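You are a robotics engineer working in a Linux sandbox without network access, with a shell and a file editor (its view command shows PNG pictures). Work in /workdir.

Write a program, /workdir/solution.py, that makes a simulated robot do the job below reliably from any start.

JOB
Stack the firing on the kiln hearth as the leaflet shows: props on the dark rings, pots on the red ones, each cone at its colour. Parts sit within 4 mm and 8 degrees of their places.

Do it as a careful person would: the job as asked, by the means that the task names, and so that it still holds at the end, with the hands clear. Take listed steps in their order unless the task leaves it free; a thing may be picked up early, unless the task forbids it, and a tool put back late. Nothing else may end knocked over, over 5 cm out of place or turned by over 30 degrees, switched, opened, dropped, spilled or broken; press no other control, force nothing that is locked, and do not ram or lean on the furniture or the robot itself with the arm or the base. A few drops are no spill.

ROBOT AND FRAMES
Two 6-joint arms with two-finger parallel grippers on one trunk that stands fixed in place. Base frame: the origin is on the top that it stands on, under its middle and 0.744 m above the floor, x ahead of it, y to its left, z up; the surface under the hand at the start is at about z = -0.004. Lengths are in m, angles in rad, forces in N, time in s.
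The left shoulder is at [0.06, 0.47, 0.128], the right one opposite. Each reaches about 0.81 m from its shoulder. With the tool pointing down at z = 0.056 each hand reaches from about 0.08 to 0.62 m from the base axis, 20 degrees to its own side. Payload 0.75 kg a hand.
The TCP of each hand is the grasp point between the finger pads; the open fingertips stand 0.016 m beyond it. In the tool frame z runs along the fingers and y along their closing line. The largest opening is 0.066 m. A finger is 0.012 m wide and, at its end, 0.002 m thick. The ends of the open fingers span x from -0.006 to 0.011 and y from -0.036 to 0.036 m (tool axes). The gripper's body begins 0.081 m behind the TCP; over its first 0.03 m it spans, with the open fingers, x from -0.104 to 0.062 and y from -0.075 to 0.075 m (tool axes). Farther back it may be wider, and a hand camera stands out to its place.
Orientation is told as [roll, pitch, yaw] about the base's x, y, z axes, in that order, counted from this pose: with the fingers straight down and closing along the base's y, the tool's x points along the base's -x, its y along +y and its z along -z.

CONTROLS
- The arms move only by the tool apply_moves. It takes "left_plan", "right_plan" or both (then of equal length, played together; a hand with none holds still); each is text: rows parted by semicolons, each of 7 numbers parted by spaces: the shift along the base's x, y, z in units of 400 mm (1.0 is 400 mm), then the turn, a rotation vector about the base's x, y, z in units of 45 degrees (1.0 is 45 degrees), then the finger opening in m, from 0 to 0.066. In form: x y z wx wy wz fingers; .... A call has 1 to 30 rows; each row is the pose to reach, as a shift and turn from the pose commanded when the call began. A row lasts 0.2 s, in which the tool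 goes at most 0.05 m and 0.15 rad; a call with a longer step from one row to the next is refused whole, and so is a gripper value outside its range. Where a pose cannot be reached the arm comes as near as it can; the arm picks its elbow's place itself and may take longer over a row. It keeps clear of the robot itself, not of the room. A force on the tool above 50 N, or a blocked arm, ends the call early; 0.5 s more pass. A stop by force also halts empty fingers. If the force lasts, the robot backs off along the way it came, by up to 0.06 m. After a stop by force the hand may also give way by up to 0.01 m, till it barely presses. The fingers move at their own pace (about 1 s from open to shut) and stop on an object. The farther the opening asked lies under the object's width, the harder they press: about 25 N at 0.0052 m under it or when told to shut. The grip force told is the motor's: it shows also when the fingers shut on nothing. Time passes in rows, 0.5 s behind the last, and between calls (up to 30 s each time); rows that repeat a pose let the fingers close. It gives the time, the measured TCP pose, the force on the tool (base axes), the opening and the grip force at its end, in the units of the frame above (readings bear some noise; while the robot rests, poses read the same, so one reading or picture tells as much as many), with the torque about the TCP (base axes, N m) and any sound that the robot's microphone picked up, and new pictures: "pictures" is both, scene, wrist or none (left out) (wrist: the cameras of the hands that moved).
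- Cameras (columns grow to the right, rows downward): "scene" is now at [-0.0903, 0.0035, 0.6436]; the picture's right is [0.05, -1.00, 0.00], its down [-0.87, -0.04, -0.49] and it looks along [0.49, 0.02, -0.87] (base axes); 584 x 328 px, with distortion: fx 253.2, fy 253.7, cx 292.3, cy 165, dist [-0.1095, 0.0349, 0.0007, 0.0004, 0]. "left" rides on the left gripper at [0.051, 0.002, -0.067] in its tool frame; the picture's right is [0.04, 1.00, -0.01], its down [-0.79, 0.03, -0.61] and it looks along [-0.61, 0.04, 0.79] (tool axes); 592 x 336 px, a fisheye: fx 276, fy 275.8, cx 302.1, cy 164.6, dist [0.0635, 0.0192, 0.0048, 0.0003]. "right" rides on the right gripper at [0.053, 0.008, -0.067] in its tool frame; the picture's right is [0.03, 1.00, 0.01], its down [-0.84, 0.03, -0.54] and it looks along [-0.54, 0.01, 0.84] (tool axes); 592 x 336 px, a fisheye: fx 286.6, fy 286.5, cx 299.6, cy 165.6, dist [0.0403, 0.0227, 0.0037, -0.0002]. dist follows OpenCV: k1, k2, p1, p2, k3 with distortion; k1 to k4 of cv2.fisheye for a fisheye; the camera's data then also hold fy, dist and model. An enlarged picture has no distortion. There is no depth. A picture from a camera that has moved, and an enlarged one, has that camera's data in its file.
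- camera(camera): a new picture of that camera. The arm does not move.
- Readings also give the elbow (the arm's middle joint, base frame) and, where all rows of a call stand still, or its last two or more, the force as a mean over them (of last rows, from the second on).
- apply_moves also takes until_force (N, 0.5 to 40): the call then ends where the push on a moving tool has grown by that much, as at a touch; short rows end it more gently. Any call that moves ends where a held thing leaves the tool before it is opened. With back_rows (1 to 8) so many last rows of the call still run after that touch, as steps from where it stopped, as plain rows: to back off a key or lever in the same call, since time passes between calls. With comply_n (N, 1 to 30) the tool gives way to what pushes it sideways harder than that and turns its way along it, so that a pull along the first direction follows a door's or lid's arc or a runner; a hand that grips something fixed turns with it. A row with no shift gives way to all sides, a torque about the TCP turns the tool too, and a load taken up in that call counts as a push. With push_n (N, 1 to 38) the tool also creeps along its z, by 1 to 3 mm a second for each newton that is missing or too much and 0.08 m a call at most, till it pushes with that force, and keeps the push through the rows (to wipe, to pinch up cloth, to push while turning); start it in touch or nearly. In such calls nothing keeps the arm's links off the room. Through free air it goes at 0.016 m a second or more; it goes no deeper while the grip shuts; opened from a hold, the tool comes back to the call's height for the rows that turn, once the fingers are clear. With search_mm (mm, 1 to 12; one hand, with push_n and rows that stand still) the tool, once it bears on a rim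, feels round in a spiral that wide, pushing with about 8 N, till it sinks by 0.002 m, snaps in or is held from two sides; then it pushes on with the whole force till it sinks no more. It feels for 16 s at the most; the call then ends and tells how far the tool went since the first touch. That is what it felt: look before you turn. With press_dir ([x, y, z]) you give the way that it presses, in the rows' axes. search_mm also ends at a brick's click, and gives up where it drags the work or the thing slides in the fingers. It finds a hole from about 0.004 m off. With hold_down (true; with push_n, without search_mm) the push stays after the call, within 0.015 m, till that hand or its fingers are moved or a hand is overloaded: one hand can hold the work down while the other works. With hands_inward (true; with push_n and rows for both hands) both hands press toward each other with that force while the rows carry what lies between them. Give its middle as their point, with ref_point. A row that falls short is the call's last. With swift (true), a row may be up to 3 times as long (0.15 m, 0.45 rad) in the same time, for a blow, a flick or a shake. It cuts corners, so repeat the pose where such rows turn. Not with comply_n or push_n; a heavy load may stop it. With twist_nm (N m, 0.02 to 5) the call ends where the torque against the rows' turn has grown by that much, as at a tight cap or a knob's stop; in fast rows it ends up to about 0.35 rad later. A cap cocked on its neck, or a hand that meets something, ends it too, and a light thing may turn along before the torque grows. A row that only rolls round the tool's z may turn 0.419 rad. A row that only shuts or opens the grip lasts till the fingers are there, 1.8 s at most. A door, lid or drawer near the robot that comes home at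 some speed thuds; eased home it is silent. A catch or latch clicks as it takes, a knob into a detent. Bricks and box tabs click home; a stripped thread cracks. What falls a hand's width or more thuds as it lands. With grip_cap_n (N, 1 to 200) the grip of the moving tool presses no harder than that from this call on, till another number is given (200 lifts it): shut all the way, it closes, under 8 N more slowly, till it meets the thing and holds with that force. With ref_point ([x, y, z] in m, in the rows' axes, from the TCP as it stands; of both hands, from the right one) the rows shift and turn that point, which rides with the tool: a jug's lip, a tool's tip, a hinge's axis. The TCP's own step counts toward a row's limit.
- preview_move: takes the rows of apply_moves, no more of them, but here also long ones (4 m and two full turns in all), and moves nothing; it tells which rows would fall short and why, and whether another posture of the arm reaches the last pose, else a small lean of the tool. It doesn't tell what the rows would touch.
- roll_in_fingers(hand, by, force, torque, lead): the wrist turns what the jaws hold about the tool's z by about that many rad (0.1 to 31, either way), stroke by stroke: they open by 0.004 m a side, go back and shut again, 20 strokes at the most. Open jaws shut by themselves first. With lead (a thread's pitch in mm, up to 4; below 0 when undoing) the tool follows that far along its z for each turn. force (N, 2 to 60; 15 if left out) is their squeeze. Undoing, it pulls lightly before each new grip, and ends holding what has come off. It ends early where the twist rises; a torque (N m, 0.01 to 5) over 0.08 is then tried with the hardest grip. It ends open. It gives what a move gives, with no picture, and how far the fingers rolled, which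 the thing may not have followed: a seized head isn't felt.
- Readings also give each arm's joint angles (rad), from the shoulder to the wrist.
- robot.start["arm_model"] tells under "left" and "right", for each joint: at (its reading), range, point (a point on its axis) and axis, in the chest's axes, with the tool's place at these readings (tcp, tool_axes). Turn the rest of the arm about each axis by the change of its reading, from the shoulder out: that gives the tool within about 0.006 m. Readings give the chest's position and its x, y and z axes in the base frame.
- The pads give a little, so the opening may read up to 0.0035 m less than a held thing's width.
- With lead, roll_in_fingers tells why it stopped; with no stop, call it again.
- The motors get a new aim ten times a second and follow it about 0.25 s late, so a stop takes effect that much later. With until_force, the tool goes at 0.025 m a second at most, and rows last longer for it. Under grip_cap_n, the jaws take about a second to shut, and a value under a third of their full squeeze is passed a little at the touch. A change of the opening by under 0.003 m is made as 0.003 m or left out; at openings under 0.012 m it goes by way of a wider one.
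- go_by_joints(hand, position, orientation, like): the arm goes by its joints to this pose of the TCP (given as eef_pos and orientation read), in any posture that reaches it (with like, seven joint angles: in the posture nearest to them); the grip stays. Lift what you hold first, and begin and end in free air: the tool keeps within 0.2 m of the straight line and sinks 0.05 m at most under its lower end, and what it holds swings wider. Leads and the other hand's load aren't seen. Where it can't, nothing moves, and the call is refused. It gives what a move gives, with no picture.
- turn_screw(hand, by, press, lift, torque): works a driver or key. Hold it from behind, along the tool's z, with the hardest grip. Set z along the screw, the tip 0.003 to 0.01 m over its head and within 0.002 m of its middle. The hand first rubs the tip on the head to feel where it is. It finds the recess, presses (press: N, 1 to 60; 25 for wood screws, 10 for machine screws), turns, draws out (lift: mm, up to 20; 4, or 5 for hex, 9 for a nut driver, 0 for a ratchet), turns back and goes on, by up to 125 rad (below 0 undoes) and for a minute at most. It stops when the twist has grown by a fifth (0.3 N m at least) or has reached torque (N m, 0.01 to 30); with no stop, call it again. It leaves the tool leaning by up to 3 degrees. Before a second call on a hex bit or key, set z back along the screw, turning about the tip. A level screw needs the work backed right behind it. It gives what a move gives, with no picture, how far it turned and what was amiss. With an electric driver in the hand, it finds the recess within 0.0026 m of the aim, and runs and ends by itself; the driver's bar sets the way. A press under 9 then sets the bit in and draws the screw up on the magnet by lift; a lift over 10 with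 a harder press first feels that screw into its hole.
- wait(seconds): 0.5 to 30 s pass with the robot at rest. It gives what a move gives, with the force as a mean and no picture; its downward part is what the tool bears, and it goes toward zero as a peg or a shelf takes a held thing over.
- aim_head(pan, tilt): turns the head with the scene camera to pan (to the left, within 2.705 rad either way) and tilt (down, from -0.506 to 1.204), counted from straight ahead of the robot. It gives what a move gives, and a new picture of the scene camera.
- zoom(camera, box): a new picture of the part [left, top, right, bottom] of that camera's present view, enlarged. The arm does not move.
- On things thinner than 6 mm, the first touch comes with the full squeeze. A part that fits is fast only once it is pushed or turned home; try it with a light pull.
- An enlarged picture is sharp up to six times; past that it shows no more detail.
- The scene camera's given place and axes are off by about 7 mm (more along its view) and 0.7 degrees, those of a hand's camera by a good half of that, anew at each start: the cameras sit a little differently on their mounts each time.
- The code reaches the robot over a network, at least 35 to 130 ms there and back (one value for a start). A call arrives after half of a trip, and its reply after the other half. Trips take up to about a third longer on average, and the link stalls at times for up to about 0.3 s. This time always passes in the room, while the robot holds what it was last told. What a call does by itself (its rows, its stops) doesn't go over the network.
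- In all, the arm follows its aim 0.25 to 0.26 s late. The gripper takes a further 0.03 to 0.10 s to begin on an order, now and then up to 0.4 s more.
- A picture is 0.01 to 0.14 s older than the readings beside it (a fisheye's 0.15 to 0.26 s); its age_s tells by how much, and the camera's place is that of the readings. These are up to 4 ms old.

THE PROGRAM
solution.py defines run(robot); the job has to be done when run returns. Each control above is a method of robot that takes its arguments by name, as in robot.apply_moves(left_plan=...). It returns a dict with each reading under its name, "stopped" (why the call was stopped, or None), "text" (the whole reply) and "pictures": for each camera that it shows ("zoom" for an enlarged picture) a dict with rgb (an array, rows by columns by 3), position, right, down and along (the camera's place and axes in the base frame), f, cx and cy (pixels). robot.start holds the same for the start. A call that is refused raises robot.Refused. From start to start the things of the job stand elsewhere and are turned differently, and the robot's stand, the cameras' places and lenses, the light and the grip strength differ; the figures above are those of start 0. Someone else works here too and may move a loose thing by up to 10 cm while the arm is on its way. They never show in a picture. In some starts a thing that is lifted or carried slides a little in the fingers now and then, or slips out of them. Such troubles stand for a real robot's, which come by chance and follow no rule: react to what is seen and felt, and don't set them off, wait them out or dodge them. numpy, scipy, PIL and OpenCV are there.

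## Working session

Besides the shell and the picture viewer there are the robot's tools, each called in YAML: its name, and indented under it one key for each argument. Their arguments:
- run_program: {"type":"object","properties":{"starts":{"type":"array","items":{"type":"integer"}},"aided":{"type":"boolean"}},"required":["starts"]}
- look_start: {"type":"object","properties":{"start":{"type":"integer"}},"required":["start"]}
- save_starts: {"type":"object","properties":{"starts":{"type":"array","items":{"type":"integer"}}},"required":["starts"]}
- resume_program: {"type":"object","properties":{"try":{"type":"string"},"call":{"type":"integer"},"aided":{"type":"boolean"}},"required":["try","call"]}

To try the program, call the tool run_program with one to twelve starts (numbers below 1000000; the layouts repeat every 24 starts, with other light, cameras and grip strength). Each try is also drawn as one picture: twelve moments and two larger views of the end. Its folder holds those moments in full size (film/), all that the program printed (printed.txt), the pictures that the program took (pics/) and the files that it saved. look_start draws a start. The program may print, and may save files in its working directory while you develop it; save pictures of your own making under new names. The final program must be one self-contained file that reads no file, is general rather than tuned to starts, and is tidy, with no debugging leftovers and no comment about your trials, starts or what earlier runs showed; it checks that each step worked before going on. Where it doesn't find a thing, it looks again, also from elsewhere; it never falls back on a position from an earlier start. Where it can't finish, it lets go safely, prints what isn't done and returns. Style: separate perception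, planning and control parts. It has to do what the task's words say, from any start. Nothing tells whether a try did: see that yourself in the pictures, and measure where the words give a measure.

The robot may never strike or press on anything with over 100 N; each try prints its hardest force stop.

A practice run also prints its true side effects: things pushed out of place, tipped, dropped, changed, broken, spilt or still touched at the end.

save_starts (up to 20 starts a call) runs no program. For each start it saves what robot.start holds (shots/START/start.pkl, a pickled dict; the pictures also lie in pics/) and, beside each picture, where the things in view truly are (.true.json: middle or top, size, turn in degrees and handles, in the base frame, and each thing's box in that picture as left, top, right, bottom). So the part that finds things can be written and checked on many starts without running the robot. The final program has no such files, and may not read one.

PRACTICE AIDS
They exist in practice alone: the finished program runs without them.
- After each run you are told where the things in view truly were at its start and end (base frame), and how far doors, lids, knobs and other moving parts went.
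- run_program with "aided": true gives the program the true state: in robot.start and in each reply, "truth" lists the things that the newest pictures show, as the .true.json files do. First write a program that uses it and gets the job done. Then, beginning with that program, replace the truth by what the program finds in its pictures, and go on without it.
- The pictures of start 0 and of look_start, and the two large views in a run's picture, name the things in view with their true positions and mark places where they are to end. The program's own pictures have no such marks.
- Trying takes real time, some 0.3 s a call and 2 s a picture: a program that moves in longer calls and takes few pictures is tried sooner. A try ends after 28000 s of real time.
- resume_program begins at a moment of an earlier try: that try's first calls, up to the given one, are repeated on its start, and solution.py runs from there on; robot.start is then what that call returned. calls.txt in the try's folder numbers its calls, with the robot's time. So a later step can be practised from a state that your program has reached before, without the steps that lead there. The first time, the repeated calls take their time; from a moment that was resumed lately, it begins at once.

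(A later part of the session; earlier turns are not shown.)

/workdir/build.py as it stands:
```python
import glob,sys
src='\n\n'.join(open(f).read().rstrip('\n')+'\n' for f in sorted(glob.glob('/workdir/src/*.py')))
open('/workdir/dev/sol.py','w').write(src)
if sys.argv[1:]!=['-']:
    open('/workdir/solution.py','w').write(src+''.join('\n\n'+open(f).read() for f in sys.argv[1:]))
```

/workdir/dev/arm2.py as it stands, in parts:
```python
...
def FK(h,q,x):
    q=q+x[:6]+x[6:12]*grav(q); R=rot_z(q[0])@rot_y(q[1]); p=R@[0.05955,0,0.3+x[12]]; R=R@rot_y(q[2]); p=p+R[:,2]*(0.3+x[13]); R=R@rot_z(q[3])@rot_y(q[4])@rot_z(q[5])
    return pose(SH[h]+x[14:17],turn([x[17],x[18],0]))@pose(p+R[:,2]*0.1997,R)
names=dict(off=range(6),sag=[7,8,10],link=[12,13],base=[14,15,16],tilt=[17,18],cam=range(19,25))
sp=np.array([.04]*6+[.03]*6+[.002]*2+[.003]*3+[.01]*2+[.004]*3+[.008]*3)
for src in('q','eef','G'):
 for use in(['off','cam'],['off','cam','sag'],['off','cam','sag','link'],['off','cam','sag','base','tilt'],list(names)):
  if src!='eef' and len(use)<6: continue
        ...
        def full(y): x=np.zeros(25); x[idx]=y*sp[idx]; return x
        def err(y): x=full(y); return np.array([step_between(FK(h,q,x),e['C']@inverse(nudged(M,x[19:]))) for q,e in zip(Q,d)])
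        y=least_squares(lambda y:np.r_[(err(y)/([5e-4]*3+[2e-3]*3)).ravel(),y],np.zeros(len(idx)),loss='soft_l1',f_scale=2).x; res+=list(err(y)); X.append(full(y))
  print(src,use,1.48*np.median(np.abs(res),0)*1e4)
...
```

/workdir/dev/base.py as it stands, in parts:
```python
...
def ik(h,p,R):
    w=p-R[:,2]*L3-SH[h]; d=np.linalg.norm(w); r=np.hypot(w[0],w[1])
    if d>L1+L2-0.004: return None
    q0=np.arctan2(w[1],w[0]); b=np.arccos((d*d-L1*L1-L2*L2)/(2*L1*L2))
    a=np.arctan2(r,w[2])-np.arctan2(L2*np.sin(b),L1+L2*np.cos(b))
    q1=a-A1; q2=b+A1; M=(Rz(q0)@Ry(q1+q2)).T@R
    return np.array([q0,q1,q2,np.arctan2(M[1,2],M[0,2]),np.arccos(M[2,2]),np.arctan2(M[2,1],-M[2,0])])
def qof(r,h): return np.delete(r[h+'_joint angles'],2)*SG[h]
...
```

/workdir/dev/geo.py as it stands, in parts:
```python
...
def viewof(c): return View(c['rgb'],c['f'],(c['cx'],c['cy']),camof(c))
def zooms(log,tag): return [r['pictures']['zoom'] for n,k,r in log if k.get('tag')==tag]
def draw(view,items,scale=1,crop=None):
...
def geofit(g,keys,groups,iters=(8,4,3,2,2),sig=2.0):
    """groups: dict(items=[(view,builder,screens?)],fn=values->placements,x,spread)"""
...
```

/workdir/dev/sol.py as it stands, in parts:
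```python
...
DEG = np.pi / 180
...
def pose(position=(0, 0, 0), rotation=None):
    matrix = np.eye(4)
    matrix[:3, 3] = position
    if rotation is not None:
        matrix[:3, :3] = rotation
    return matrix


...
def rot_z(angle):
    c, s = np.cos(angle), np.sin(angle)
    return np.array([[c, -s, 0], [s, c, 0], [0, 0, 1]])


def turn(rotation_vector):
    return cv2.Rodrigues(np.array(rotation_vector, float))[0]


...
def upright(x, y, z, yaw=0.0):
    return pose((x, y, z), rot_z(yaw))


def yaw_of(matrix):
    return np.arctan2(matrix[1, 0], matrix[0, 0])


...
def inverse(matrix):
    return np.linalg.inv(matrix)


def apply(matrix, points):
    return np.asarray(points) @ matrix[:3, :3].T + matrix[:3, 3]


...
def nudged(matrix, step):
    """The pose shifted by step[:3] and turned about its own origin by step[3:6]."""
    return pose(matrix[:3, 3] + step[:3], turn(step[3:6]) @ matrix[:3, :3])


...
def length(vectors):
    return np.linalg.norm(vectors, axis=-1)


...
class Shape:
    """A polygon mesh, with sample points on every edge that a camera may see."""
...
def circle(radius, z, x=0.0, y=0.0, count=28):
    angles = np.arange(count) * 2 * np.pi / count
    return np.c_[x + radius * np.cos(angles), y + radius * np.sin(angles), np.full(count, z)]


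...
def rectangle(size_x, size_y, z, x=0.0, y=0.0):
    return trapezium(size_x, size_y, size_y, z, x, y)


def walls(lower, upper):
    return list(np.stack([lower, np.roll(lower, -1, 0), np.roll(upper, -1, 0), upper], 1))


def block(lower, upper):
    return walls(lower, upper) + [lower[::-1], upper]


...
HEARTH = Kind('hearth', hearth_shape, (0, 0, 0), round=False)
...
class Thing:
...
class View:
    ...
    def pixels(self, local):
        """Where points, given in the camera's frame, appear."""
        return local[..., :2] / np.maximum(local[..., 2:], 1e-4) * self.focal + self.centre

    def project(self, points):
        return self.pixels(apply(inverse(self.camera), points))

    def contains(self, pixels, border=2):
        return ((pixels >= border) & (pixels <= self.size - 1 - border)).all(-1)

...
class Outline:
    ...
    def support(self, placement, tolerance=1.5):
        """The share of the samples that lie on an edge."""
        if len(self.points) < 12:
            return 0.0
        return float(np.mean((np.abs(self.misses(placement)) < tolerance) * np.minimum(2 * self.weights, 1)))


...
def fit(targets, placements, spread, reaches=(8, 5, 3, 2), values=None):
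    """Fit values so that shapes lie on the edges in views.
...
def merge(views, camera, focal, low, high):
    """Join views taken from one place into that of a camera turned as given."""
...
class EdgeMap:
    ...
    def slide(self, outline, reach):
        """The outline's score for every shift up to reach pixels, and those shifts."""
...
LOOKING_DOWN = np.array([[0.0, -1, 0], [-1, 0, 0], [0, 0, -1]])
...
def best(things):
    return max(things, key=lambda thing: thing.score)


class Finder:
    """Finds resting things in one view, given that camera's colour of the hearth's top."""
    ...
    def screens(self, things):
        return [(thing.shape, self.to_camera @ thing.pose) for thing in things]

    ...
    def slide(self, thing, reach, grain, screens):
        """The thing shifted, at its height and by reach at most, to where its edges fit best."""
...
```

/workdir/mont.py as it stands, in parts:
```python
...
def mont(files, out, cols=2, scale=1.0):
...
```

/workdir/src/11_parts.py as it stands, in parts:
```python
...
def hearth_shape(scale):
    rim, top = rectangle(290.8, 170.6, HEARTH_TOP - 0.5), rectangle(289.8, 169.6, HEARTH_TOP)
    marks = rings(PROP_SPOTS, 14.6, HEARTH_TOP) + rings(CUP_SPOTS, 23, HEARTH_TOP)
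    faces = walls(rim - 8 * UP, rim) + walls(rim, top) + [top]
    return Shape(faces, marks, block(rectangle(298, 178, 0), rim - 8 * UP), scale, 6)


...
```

```bash
cd /workdir/dev
python3 - <<'E'
s=open('arm2.py').read()
s=s.replace("for src in('q','eef','G'):","for src in('eef',):").replace("for use in(['off','cam'],['off','cam','sag'],['off','cam','sag','link'],['off','cam','sag','base','tilt'],list(names)):","for use in(['off','cam','base','tilt'],):").replace("X.append(full(y))","X.append(full(y)); out[s,h]=(full(y),nudged(M,full(y)[19:]))").replace("names=dict","out={}\nnames=dict").replace("in(3,6)","in(3,4,6)")+"pickle.dump(out,open('mount.pkl','wb'))\nfor k,(x,M) in out.items(): print(k,M[:3,3]*1000,M[:3,2]*100)\n"
open('arm3.py','w').write(s)
E
python3 arm3.py; cat > fing.py <<'E'
from geo import *; import sys; sys.path.append('..'); from mont import mont
mount=pickle.load(open('mount.pkl','rb')); FV=[]
for s in(0,1,2):
    for n,k,r in pickle.load(open(f'/workdir/runs/009_start{s}/log.pkl','rb')):
        if k.get('tag')=='fingers':
            h=k['camera']; v=viewof(r['pictures']['zoom']); v.camera=mount[s,h][1]; FV.append((s,h,k['state'][h+'_opening'],v))
def bright(v): return np.uint8(255*(v.rgb[...,::-1]/255.)**0.55)
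if __name__=='__main__':
    print([f[2] for f in FV[:10]])
    mont([bright(FV[i][3]) for i in(0,2,4,10,21,28)],'../pics/m.png',3,1)
E
python3 fing.py
```

```text
eef ['off', 'cam', 'base', 'tilt'] [ 3.   2.4  2.6 15.6 14.5 11.4]
[[-10.6   1.5  10.2  35.9 -37.3  26.    1.   -0.3  -3.9  -3.6  -2.4   1.1  -4.9  -2.    1.1   2.6  -7.5]
 [ 17.    3.8  -0.4 -49.5 -25.5  -1.4  -5.6   2.2   3.4   2.    1.4  -0.6  -4.7   1.9   0.3  -1.3  -4.1]
 [ 18.8  -3.7   2.9 -59.4  19.1 -76.2  -9.5   2.    7.2  -0.7   4.3  -2.7   4.1   3.    0.4  -3.1   1.8]
 [  0.9   1.2  -3.4  -8.4 -41.1   3.5   2.1   0.   -4.3  -5.7   6.7   0.2  -8.8   1.2   0.1   1.7   0.6]
 [  6.9   4.6   1.6 -23.  -22.4  -8.6  -6.9  -1.2  -2.1   5.    4.7  -0.1  -3.9   1.2   1.   -3.6  -3.7]
 [-11.   -0.7   0.1  28.   64.8  16.   -0.7  -2.1  -5.7  -4.4   7.4   1.   11.9  -0.8  -1.1   2.4  -0.3]]
[ 1.3  1.6  1.4 15.8 17.1  7. ]
(0, 'left') [ 51.6   1.  -71.1] [-61.3   3.8  78.9]
(0, 'right') [ 46.8  10.5 -63.4] [-54.1   0.5  84.1]
(1, 'left') [ 41.    4.8 -63.6] [-59.4   5.   80.3]
(1, 'right') [ 50.    2.2 -75.5] [-50.1   3.4  86.5]
(2, 'left') [ 48.8  -2.  -71. ] [-61.    6.7  79. ]
(2, 'right') [ 47.8  -0.6 -72.9] [-54.3  -9.8  83.4]
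[0.0659, 0.0449, 0.0251, 0.012, 0.0, 0.0659, 0.0449, 0.0251, 0.012, 0.0]
```

View /workdir/pics/m.png

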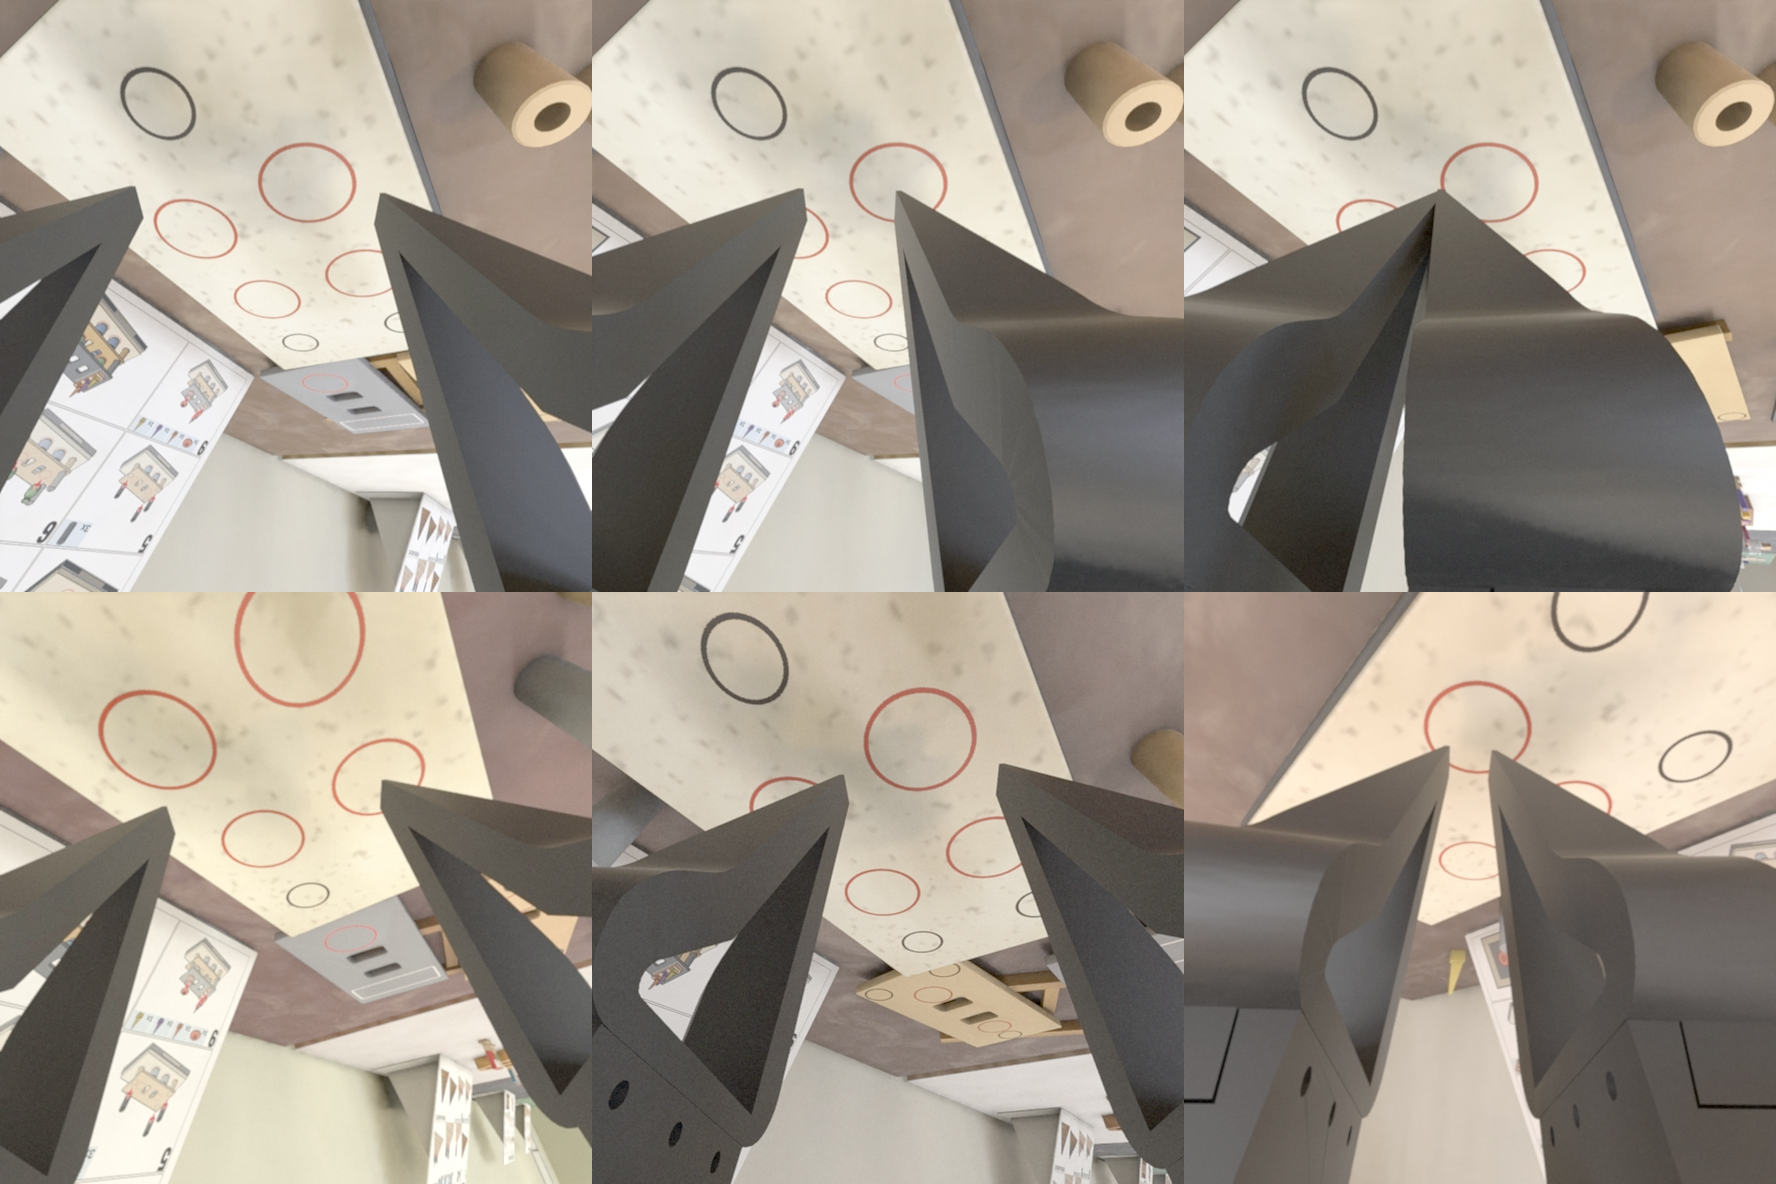

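```bash
cd /workdir/dev && cat > t1.py <<'E'
from fing import *
ims=[]
def grid(im,x0,z0,k=6):
    for x in range(-40,61,10):
        cv2.line(im,((x-x0)*k,0),((x-x0)*k,999),(0,200,0),1); cv2.putText(im,str(x),((x-x0)*k+2,12),0,.4,(0,0,255))
    for z in range(-70,30,10):
        cv2.line(im,(0,(z-z0)*k),(999,(z-z0)*k),(0,200,0),1); cv2.putText(im,str(z),(2,(z-z0)*k-2),0,.4,(0,0,255))
    return im
X,Z=np.meshgrid(np.arange(-30,40,1/6),np.arange(-75,25,1/6))
for i,sg in((10,1),(10,-1),(25,1)):
    s,h,o,v=FV[i]; px=v.project(np.dstack([X,X*0+sg*o*500,Z])*MM); ims.append(grid(cv2.remap(bright(v),np.float32(px),None,cv2.INTER_LINEAR),-30,-75))
# carve
g=np.stack(np.meshgrid(np.arange(-30,40,1.),np.arange(-5,65,1.),np.arange(-75,25,1.),indexing='ij'),-1); free=np.zeros(g.shape[:3])
for s,h,o,v in FV:
    m=cv2.erode(np.uint8(v.rgb.mean(-1)>105),np.ones((5,5)))
    for sg in(1,-1):
        px=v.project((g+[0,o*500,0])*[1,sg,1]*MM); ok=v.contains(px); u=px[ok].astype(int); free[ok]+=m[u[:,1],u[:,0]]
im=np.zeros((600,420,3),np.uint8)
for c,x in enumerate((3,10,20)): im[...,c]=cv2.resize(np.uint8(255*(free[x+30]<3).T),None,fx=6,fy=6,interpolation=0)
ims.append(grid(im,-5,-75)); mont(ims,'../pics/m.png',4,1)
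E
python3 t1.py
```

```text
(no output)
```

View /workdir/pics/m.png

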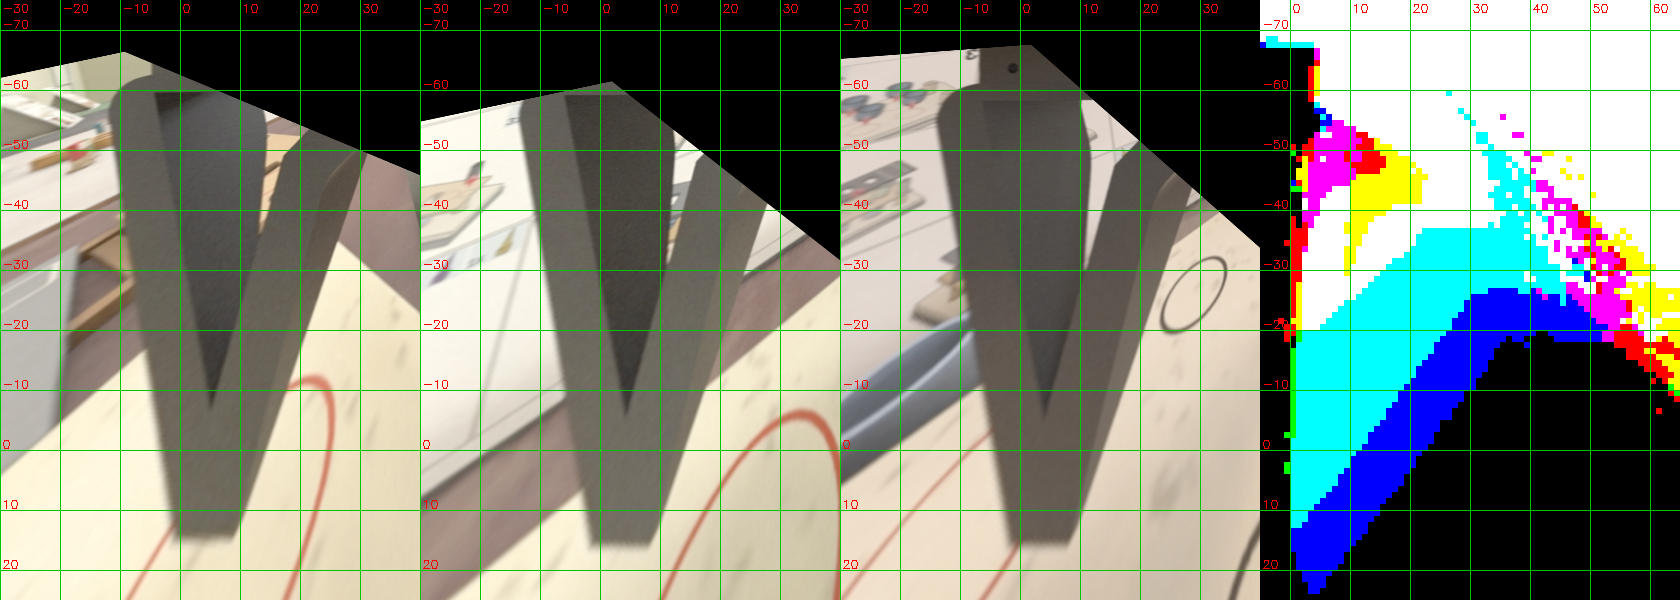

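```bash
cd /workdir/dev && cat > t1.py <<'E'
from fing import *
np.set_printoptions(precision=1,suppress=True,linewidth=200)
g=dict(z=15.6,a0=-1.5,a1=8.3,t=1.5,i=0.,b0=-7.5,b1=15.4,T=15.,I=0.,c0=-12.3)
def mk(sg):
    def f(g):
        def sec(x0,x1,y0,y1,z): return rectangle(x1-x0,y1-y0,z,(x0+x1)/2,sg*(y0+y1)/2)
        tip=sec(g['a0'],g['a1'],g['i'],g['t'],g['z']); mid=sec(g['b0'],g['b1'],g['I'],g['T'],-22)
        sh=Shape(walls(mid,tip)+[tip],spacing=1.03); sh.crease[:]=False; return sh
    return f
B={1:mk(1),-1:mk(-1)}; groups=[]
for key in mount:
    V=[(o,v) for s,h,o,v in FV if (s,h)==key and o>0.005]
    fn=lambda x,V=V:[inverse(pose((0,0,0),rot_z(x[6]))@nudged(v.camera,x))@pose((0,sg*o/2,0)) for o,v in V for sg in B]
    gr=dict(items=[(v,B[sg]) for o,v in V for sg in B],fn=fn,spread=np.array([.0002]*2+[.0005]+[.001]*3+[.007])); gr['x']=np.zeros(7); groups.append(gr)
g=geofit(g,list(g),groups,iters=(15,15,12,10,8,6,4,3,2,2),sig=2)
for gr in groups: print(gr['x']*1000,np.array([o.support(T) for o,T in zip(gr['O'],gr['fn'](gr['x']))]))
mont([draw(gr['items'][i][0],list(zip(gr['O'],gr['fn'](gr['x'])))[i:i+2]) for gr,i in zip(groups,(0,4,0))],'../pics/m.png',3,0.8)
E
python3 t1.py; cat > lag.py <<'E'
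from geo import *; from base import ik,qof,Rof; import plot
np.set_printoptions(precision=1,suppress=True,linewidth=200)
def grav(q):
    a=0.306*np.sin(q[1]+0.196); b=0.3*np.sin(q[1]+q[2]); c=0.12*np.sin(q[1]+q[2]+q[4]); return np.array([0,1.5*a+b+0.7*c,b+0.7*c,0,0.7*c,0])
rows=[]
for s in(0,1,2):
  log=pickle.load(open(f'/workdir/runs/009_start{s}/log.pkl','rb'))
  for h in('left','right'):
    prev=None
    for n,k,r in log:
        if k.get('tag') in('cal','small') and k['camera']==h:
            q=qof(k['state'],h); qc=ik(h,*k['cmd'][h])
            if prev is not None: rows.append((s,h,q,q-prev,q-qc,grav(q),k['tag']))
            prev=q
for j in range(6):
  for d in(1,-1):
    o=[]; res=[]
    for s in(0,1,2):
      for h in('left','right'):
        r=[x for x in rows if x[:2]==(s,h) and x[3][j]*d>0.012]; A=np.array([[1,x[5][j]] for x in r]); b=np.array([x[4][j] for x in r]); c=np.linalg.lstsq(A,b,rcond=None)[0]; o.append(c*1000); res+=list(b-A@c)
    print(j,d,np.array(o).T.ravel(),'res %.1f'%(np.std(res)*1000))
for x in rows[35:48]: print(x[3]*1000,x[4]*1000)
E
python3 lag.py
```

```text
z=15.48(0.23) a0=-1.50(0.12) a1=8.41(0.11) t=1.45(0.12) i=-0.11(0.03) b0=-15.21(0.16) b1=15.83(0.12) T=18.13(0.20) I=3.70(0.05) c0=-12.30(2.00)
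[ 0.1 -0.  -0.4 -0.1  0.1 -0.  -4. ] [1. 1. 1. 1. 1. 1. 1. 1.]
[-0.  -0.2 -0.5  0.2  0.1  0.3  6.7] [1. 1. 1. 1. 1. 1. 1. 1.]
[-0.  -0.   0.2 -0.3 -0.1  0.1  1.5] [1. 1. 1. 1. 1. 1. 1. 1.]
[-0.2 -0.1  0.3  0.4 -0.1  0.2 -0.5] [1. 1. 1. 1. 1. 1. 1. 1.]
[ 0.1 -0.  -0.1 -0.2  0.  -0.1 -4.8] [1. 1. 1. 1. 1. 1. 1. 1.]
[ 0.1 -0.   0.2  0.5  0.   0.1  4.4] [1. 1. 1. 1. 1. 1. 1. 1.]
0 1 [-2.9 -3.  -2.8 -2.4 -3.9 -1.5  0.   0.   0.   0.   0.   0. ] res 1.8
0 -1 [2.4 1.2 1.8 2.7 2.2 3.4 0.  0.  0.  0.  0.  0. ] res 2.1
1 1 [-3.3 -3.3 -9.5 -2.  -7.5 -9.1 15.5 15.8 29.1 13.7 22.  23.2] res 3.8
1 -1 [ 8.1  6.7  8.2  7.2  9.1  8.6 60.5 60.2 69.2 60.3 58.3 62.4] res 3.3
2 1 [-11.7 -36.6 -38.   28.5 -11.4   8.8  33.3 125.  117.9 -94.9  34.5 -30.9] res 3.9
2 -1 [  81.8  -58.7   22.    15.5   -5.9   -7.4 -222.2  232.3  -36.3   -5.4   60.7   72.6] res 5.5
3 1 [-2.7 -2.2 -2.4 -2.9 -0.8 -2.7  0.   0.   0.   0.   0.   0. ] res 2.8
3 -1 [1.6 2.5 4.7 1.5 5.4 1.8 0.  0.  0.  0.  0.  0. ] res 2.6
4 1 [ -3.4  -2.9  -1.7  -4.2  -0.9  -3.3  70.3 -34.9   3.7  68.6  90.3  40.6] res 3.9
4 -1 [  3.9   3.4   5.4   7.2   3.4   4.  110.2 -40.    6.6  11.1  81.   16.5] res 3.8
5 1 [-2.9 -4.1 -4.1 -3.4 -2.1 -4.2  0.   0.   0.   0.   0.   0. ] res 3.1
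5 -1 [4.7 3.6 5.2 3.6 3.9 5.1 0.  0.  0.  0.  0.  0. ] res 3.1
[ 257.  412. -136.   40. -538.  566.] [-3.   4.2 14.3  0.   5.  -3. ]
[-23.   2.  -5.   0.  -2.   3.] [ 4.   6.2  9.3  0.   3.  -0. ]
[26.  0. -2. -3.  0.  3.] [ 0.   6.2  7.3 -3.   3.   3. ]
[  2. -23.  -3.   1.   2.   0.] [ 2.  43.2  4.3 -2.   5.   3. ]
[-2. 23.  0.  4. -5. -1.] [ 0.   6.2  4.3  2.  -0.   2. ]
[  0.   3. -27.  -4.   2.   0.] [ 0.   9.2  7.3 -2.   2.   2. ]
[-2.  0. 21.  5.  0. -4.] [-2.   9.2 -1.7  3.   2.  -2. ]
[  0.   0.   0. -34.   3.   4.] [-2.   9.2 -1.7 -1.   5.   2. ]
[ 0.  0.  2. 29.  0.  1.] [-2.   9.2  0.3 -2.   5.   3. ]
[  0.   0.   4.   2. -28.   0.] [-2.   9.2  4.3  0.   7.   3. ]
[ 2.  0.  0. -2. 16.  2.] [ 0.   9.2  4.3 -2.  -7.   5. ]
[  0.   0.   0.  -1.  12. -24.] [ 0.   9.2  4.3 -3.   5.  11. ]
[ 0.  0.  1.  5. -3.  9.] [  0.    9.2   5.3   2.    2.  -10. ]
```

View /workdir/pics/m.png

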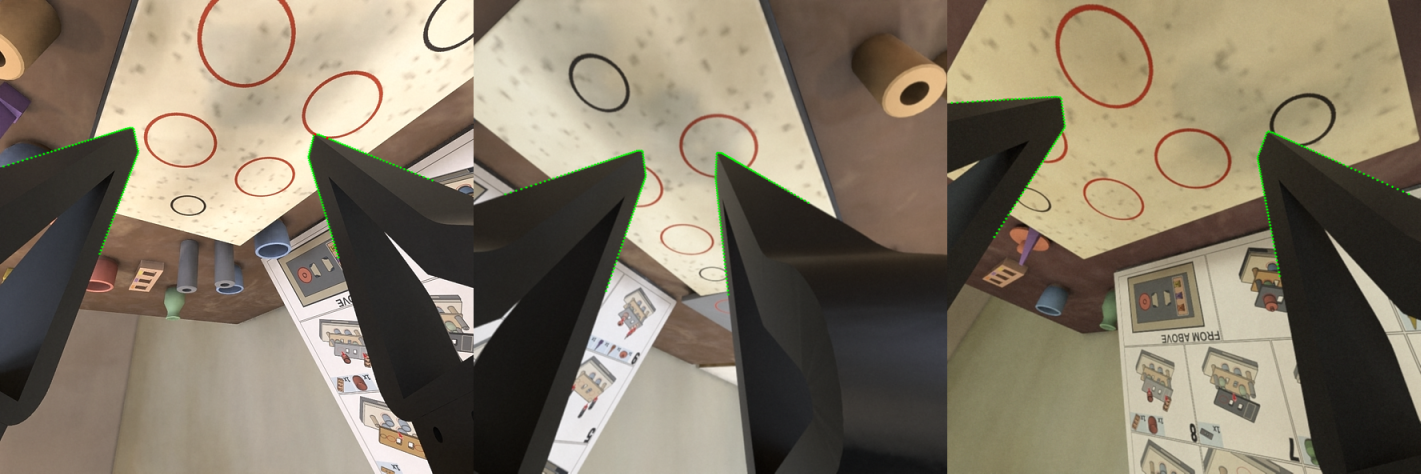

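```bash
cd /workdir/dev
cat > t1.py <<'E'
from geo import *; import sys; sys.path.append('..'); from mont import mont
from arm1 import world
D=pickle.load(open('arm.pkl','rb')); ims=[]
for s in(0,1,2):
    V=[viewof(r['pictures']['zoom']) for n,k,r in pickle.load(open(f'/workdir/runs/009_start{s}/log.pkl','rb')) if k.get('tag') in('cal',)]
    for v in V: v.camera=[d['C'] for d in D if np.allclose(d['G'],v.camera)][0]
    for tgt in([0,0,0.06],[0.06,0.47,0.03] if s<2 else [0.56,-0.1,0.15]):
        v=min(V,key=lambda v:length(v.project(tgt)-[296,400])); im=np.uint8(255*(v.rgb[...,::-1]/255.)**0.6).copy()
        def line(a,b,c=(0,255,0)):
            P=apply(inverse(v.camera),np.linspace(a,b,11)); 
            for p in v.pixels(P[P[:,2]>0.02]): cv2.circle(im,tuple(p.astype(int)),2,c,-1)
        line([0,0,0],[0,0,0.2]); line([0,0,0],[-0.06,0,0.2],(0,0,255)); line([0.06,.47,0],[.06,.47,.2]); line([0.145,.345,0],[.145,.345,.1],(255,0,0)); line([0.145,.345,0],[-0.055,.345,0],(255,0,0))
        ims.append(im)
mont(ims,'../pics/m.png',3,0.8)
E
python3 t1.py; cat > t3.py <<'E'
from geo import *
np.set_printoptions(precision=3,suppress=True,linewidth=200)
cal=pickle.load(open('cal3.pkl','rb'))
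def board(w,lean):
    up=np.array([0,np.sin(lean),np.cos(lean)]); f=np.array([[-w/2,0,0],[w/2,0,0],[w/2,0,0]+300*up,[-w/2,0,0]+300*up])
    return Shape([],[(f,np.array([0,-np.cos(lean),np.sin(lean)]),0)],block(f+[0,3,0],f),spacing=4)
for s,c in cal.items():
    V=[viewof(z) for z in zooms(pickle.load(open(f'/workdir/runs/007_start{s}/log.pkl','rb')),'tile')]
    for v in V: v.camera=c['C']
    e=c['C'][:3,3]; M=merge(V,pose(e,LOOKING_DOWN),400,np.array([e[1]-0.66,e[0]-0.95])/e[2],np.array([e[1]+0.66,e[0]-0.3])/e[2]); F=Finder(M,None)
    r=[]
    for w in range(380,470,10):
      for lean in(10,15,20,25,30):
        sh=board(w,lean*DEG); r.append((best(F.slide(Thing(HEARTH,sh,upright(0.53,0.05,c['tz'],y*DEG)),0.1,0.003,[]) for y in range(-104,-75,2)),w,lean))
    t,w,lean=max(r,key=lambda a:a[0].score); print(s,'%.3f'%c['s'],w,lean,'%.2f'%t.score,t.pose[:2,3],round(yaw_of(t.pose)/DEG),(inverse(c['H'])@t.pose)[:2,3],round(yaw_of(c['H'])/DEG))
E
python3 t3.py
```

```text
0 0.975 440 25 0.86 [0.55  0.073] -88 [0.003 0.182] -88
1 1.060 450 25 0.82 [0.527 0.021] -94 [-0.008  0.189] -92
2 1.047 390 30 0.73 [ 0.568 -0.007] -92 [0.021 0.191] -94
3 0.930 410 25 0.50 [0.513 0.014] -96 [-0.037  0.119] -96
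4 0.978 440 30 0.82 [0.533 0.092] -90 [-0.023  0.184] -95
5 0.958 420 30 0.79 [0.547 0.106] -88 [-0.073  0.184] -90
6 1.027 430 30 0.78 [0.54  0.012] -94 [0.062 0.191] -94
7 0.935 430 30 0.75 [0.494 0.132] -76 [0.025 0.124] -76
8 0.968 460 30 0.50 [0.507 0.03 ] -90 [-0.083  0.129] -89
10 1.058 420 30 0.81 [0.563 0.099] -84 [0.021 0.182] -85
11 0.983 410 25 0.85 [0.523 0.023] -86 [0.027 0.15 ] -92
```

View /workdir/pics/m.png

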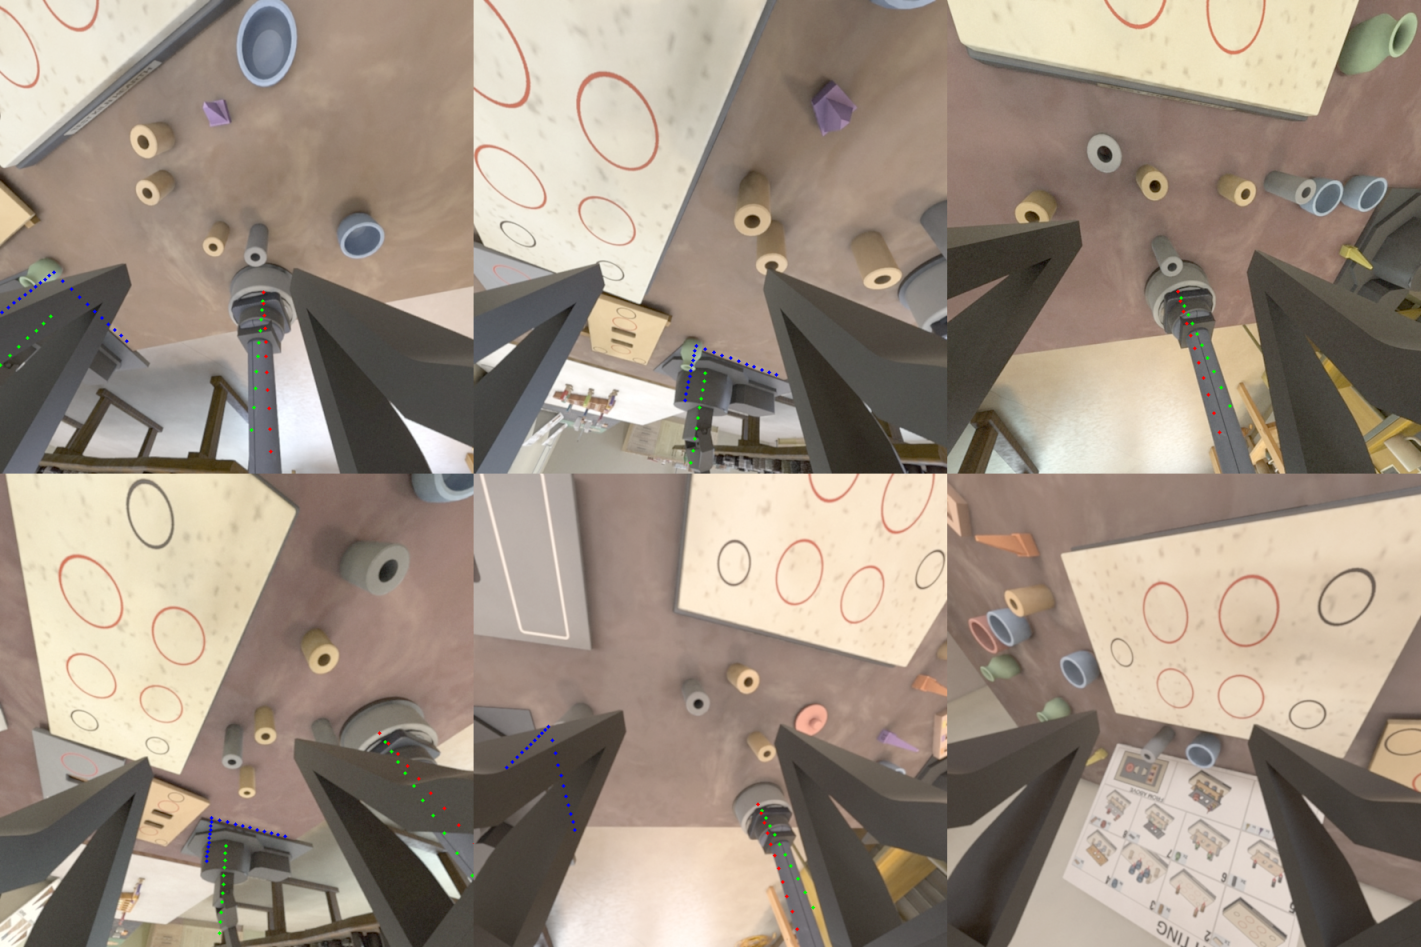

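```bash
cd /workdir && cat >> src/11_parts.py <<'E'


def leaflet_shape(width, lean):
    """The leaflet's board, which leans back toward its own +y."""
    slope = np.array([0, np.sin(lean), np.cos(lean)])
    face = np.array([[side * width / 2, 0, 0] + rise * slope
                     for side, rise in ((-1, 0), (1, 0), (1, 330), (-1, 330))])
    return Shape([], [(face, np.cross([1, 0, 0], slope), 0)], block(face + [0, 3, 0], face), spacing=4)


def finger_sections(side, grown=0.0):
    """Cross sections of one shut finger in the tool frame, from its tip to the gripper's body."""
    table = [(15.5, -1.5, 8.4, -0.1, 1.45), (-22, -15.2, 15.8, 3.7, 18.1), (-32, -19, 25, 4.7, 25),
             (-50, -26, 28, 6.5, 34), (-81, -26, 24, 9, 42)]
    return [rectangle(x1 - x0 + 2 * grown, y1 - y0 + 2 * grown, z + grown, (x0 + x1) / 2, side * (y0 + y1) / 2)
            for z, x0, x1, y0, y1 in table]


def finger_tip_shape(side):
    tip, root = finger_sections(side)[:2]
    shape = Shape(walls(root, tip) + [tip], spacing=1)
    shape.crease[:] = False
    return shape


def finger_shape(side):
    sections = finger_sections(side, 0.6)
    return Shape([], plain=[face for upper, lower in zip(sections, sections[1:]) for face in block(lower, upper)])
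E
python3 build.py -; cd dev; cat > t3.py <<'E'
from geo import *; import sys; sys.path.append('..'); from mont import mont
np.set_printoptions(precision=3,suppress=True,linewidth=200)
cal=pickle.load(open('cal3.pkl','rb')); ims=[]
for s,c in cal.items():
    V=[viewof(z) for z in zooms(pickle.load(open(f'/workdir/runs/007_start{s}/log.pkl','rb')),'tile')]
    for v in V: v.camera=c['C']
    e=c['C'][:3,3]; M=merge(V,pose(e,LOOKING_DOWN),750,np.array([e[1]-0.66,e[0]-0.9])/e[2],np.array([e[1]+0.66,e[0]-0.4])/e[2]); F=Finder(M,None)
    r=[]; scr=F.screens([Thing(HEARTH,hearth_shape(c['s']),c['Q'][0][1])])
    for w in range(370,490,15):
        sh=leaflet_shape(w,28*DEG); r.append((best(F.slide(Thing(HEARTH,sh,upright(0.53,0.05,c['tz'],y*DEG)),0.12,0.004,scr) for y in range(-110,-69,2)),w))
    t,w=max(r,key=lambda a:a[0].score)
    P=lambda x:nudged(t.pose,[x[0],x[1],0,0,0,x[2]])@pose((0,0,0),turn([-x[3],0,0])); fn=lambda x:[F.to_camera@P(x)@np.diag([1+x[4],1,1,1])]
    x,_,O=fit([(M,t.shape,scr)],fn,[.01,.01,.05,.1,.05],(8,6,4,3)); p=P(x)
    print(s,'%.0f %.1f %.2f %.2f'%(w*(1+x[4]),28+x[3]/DEG,t.score,O[0].support(fn(x)[0])),p[:2,3],t.pose[:2,3],round(yaw_of(p)/DEG)); ims.append(draw(M,[(O[0],fn(x)[0])])[:,300:1150])
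mont(ims,'../pics/m.png',4,0.45)
E
python3 t3.py
```

```text
0 442 30.0 0.86 0.98 [0.555 0.072] [0.55 0.07] -88
1 455 30.1 0.86 0.97 [0.524 0.014] [0.526 0.018] -92
2 410 33.6 0.77 0.50 [ 0.574 -0.006] [ 0.57  -0.005] -93
3 372 28.2 0.58 0.44 [ 0.57  -0.072] [ 0.567 -0.071] -95
4 450 30.1 0.85 0.76 [0.534 0.095] [0.534 0.09 ] -91
5 414 28.4 0.83 0.73 [0.551 0.108] [0.546 0.103] -89
6 435 30.1 0.81 0.95 [0.544 0.007] [0.542 0.011] -94
7 423 27.0 0.78 0.31 [0.492 0.121] [0.497 0.123] -72
8 479 24.7 0.57 0.55 [ 0.568 -0.075] [ 0.563 -0.073] -87
10 411 30.0 0.83 0.84 [0.56 0.1 ] [0.559 0.099] -86
11 414 27.1 0.86 0.65 [0.524 0.023] [0.522 0.027] -88
```

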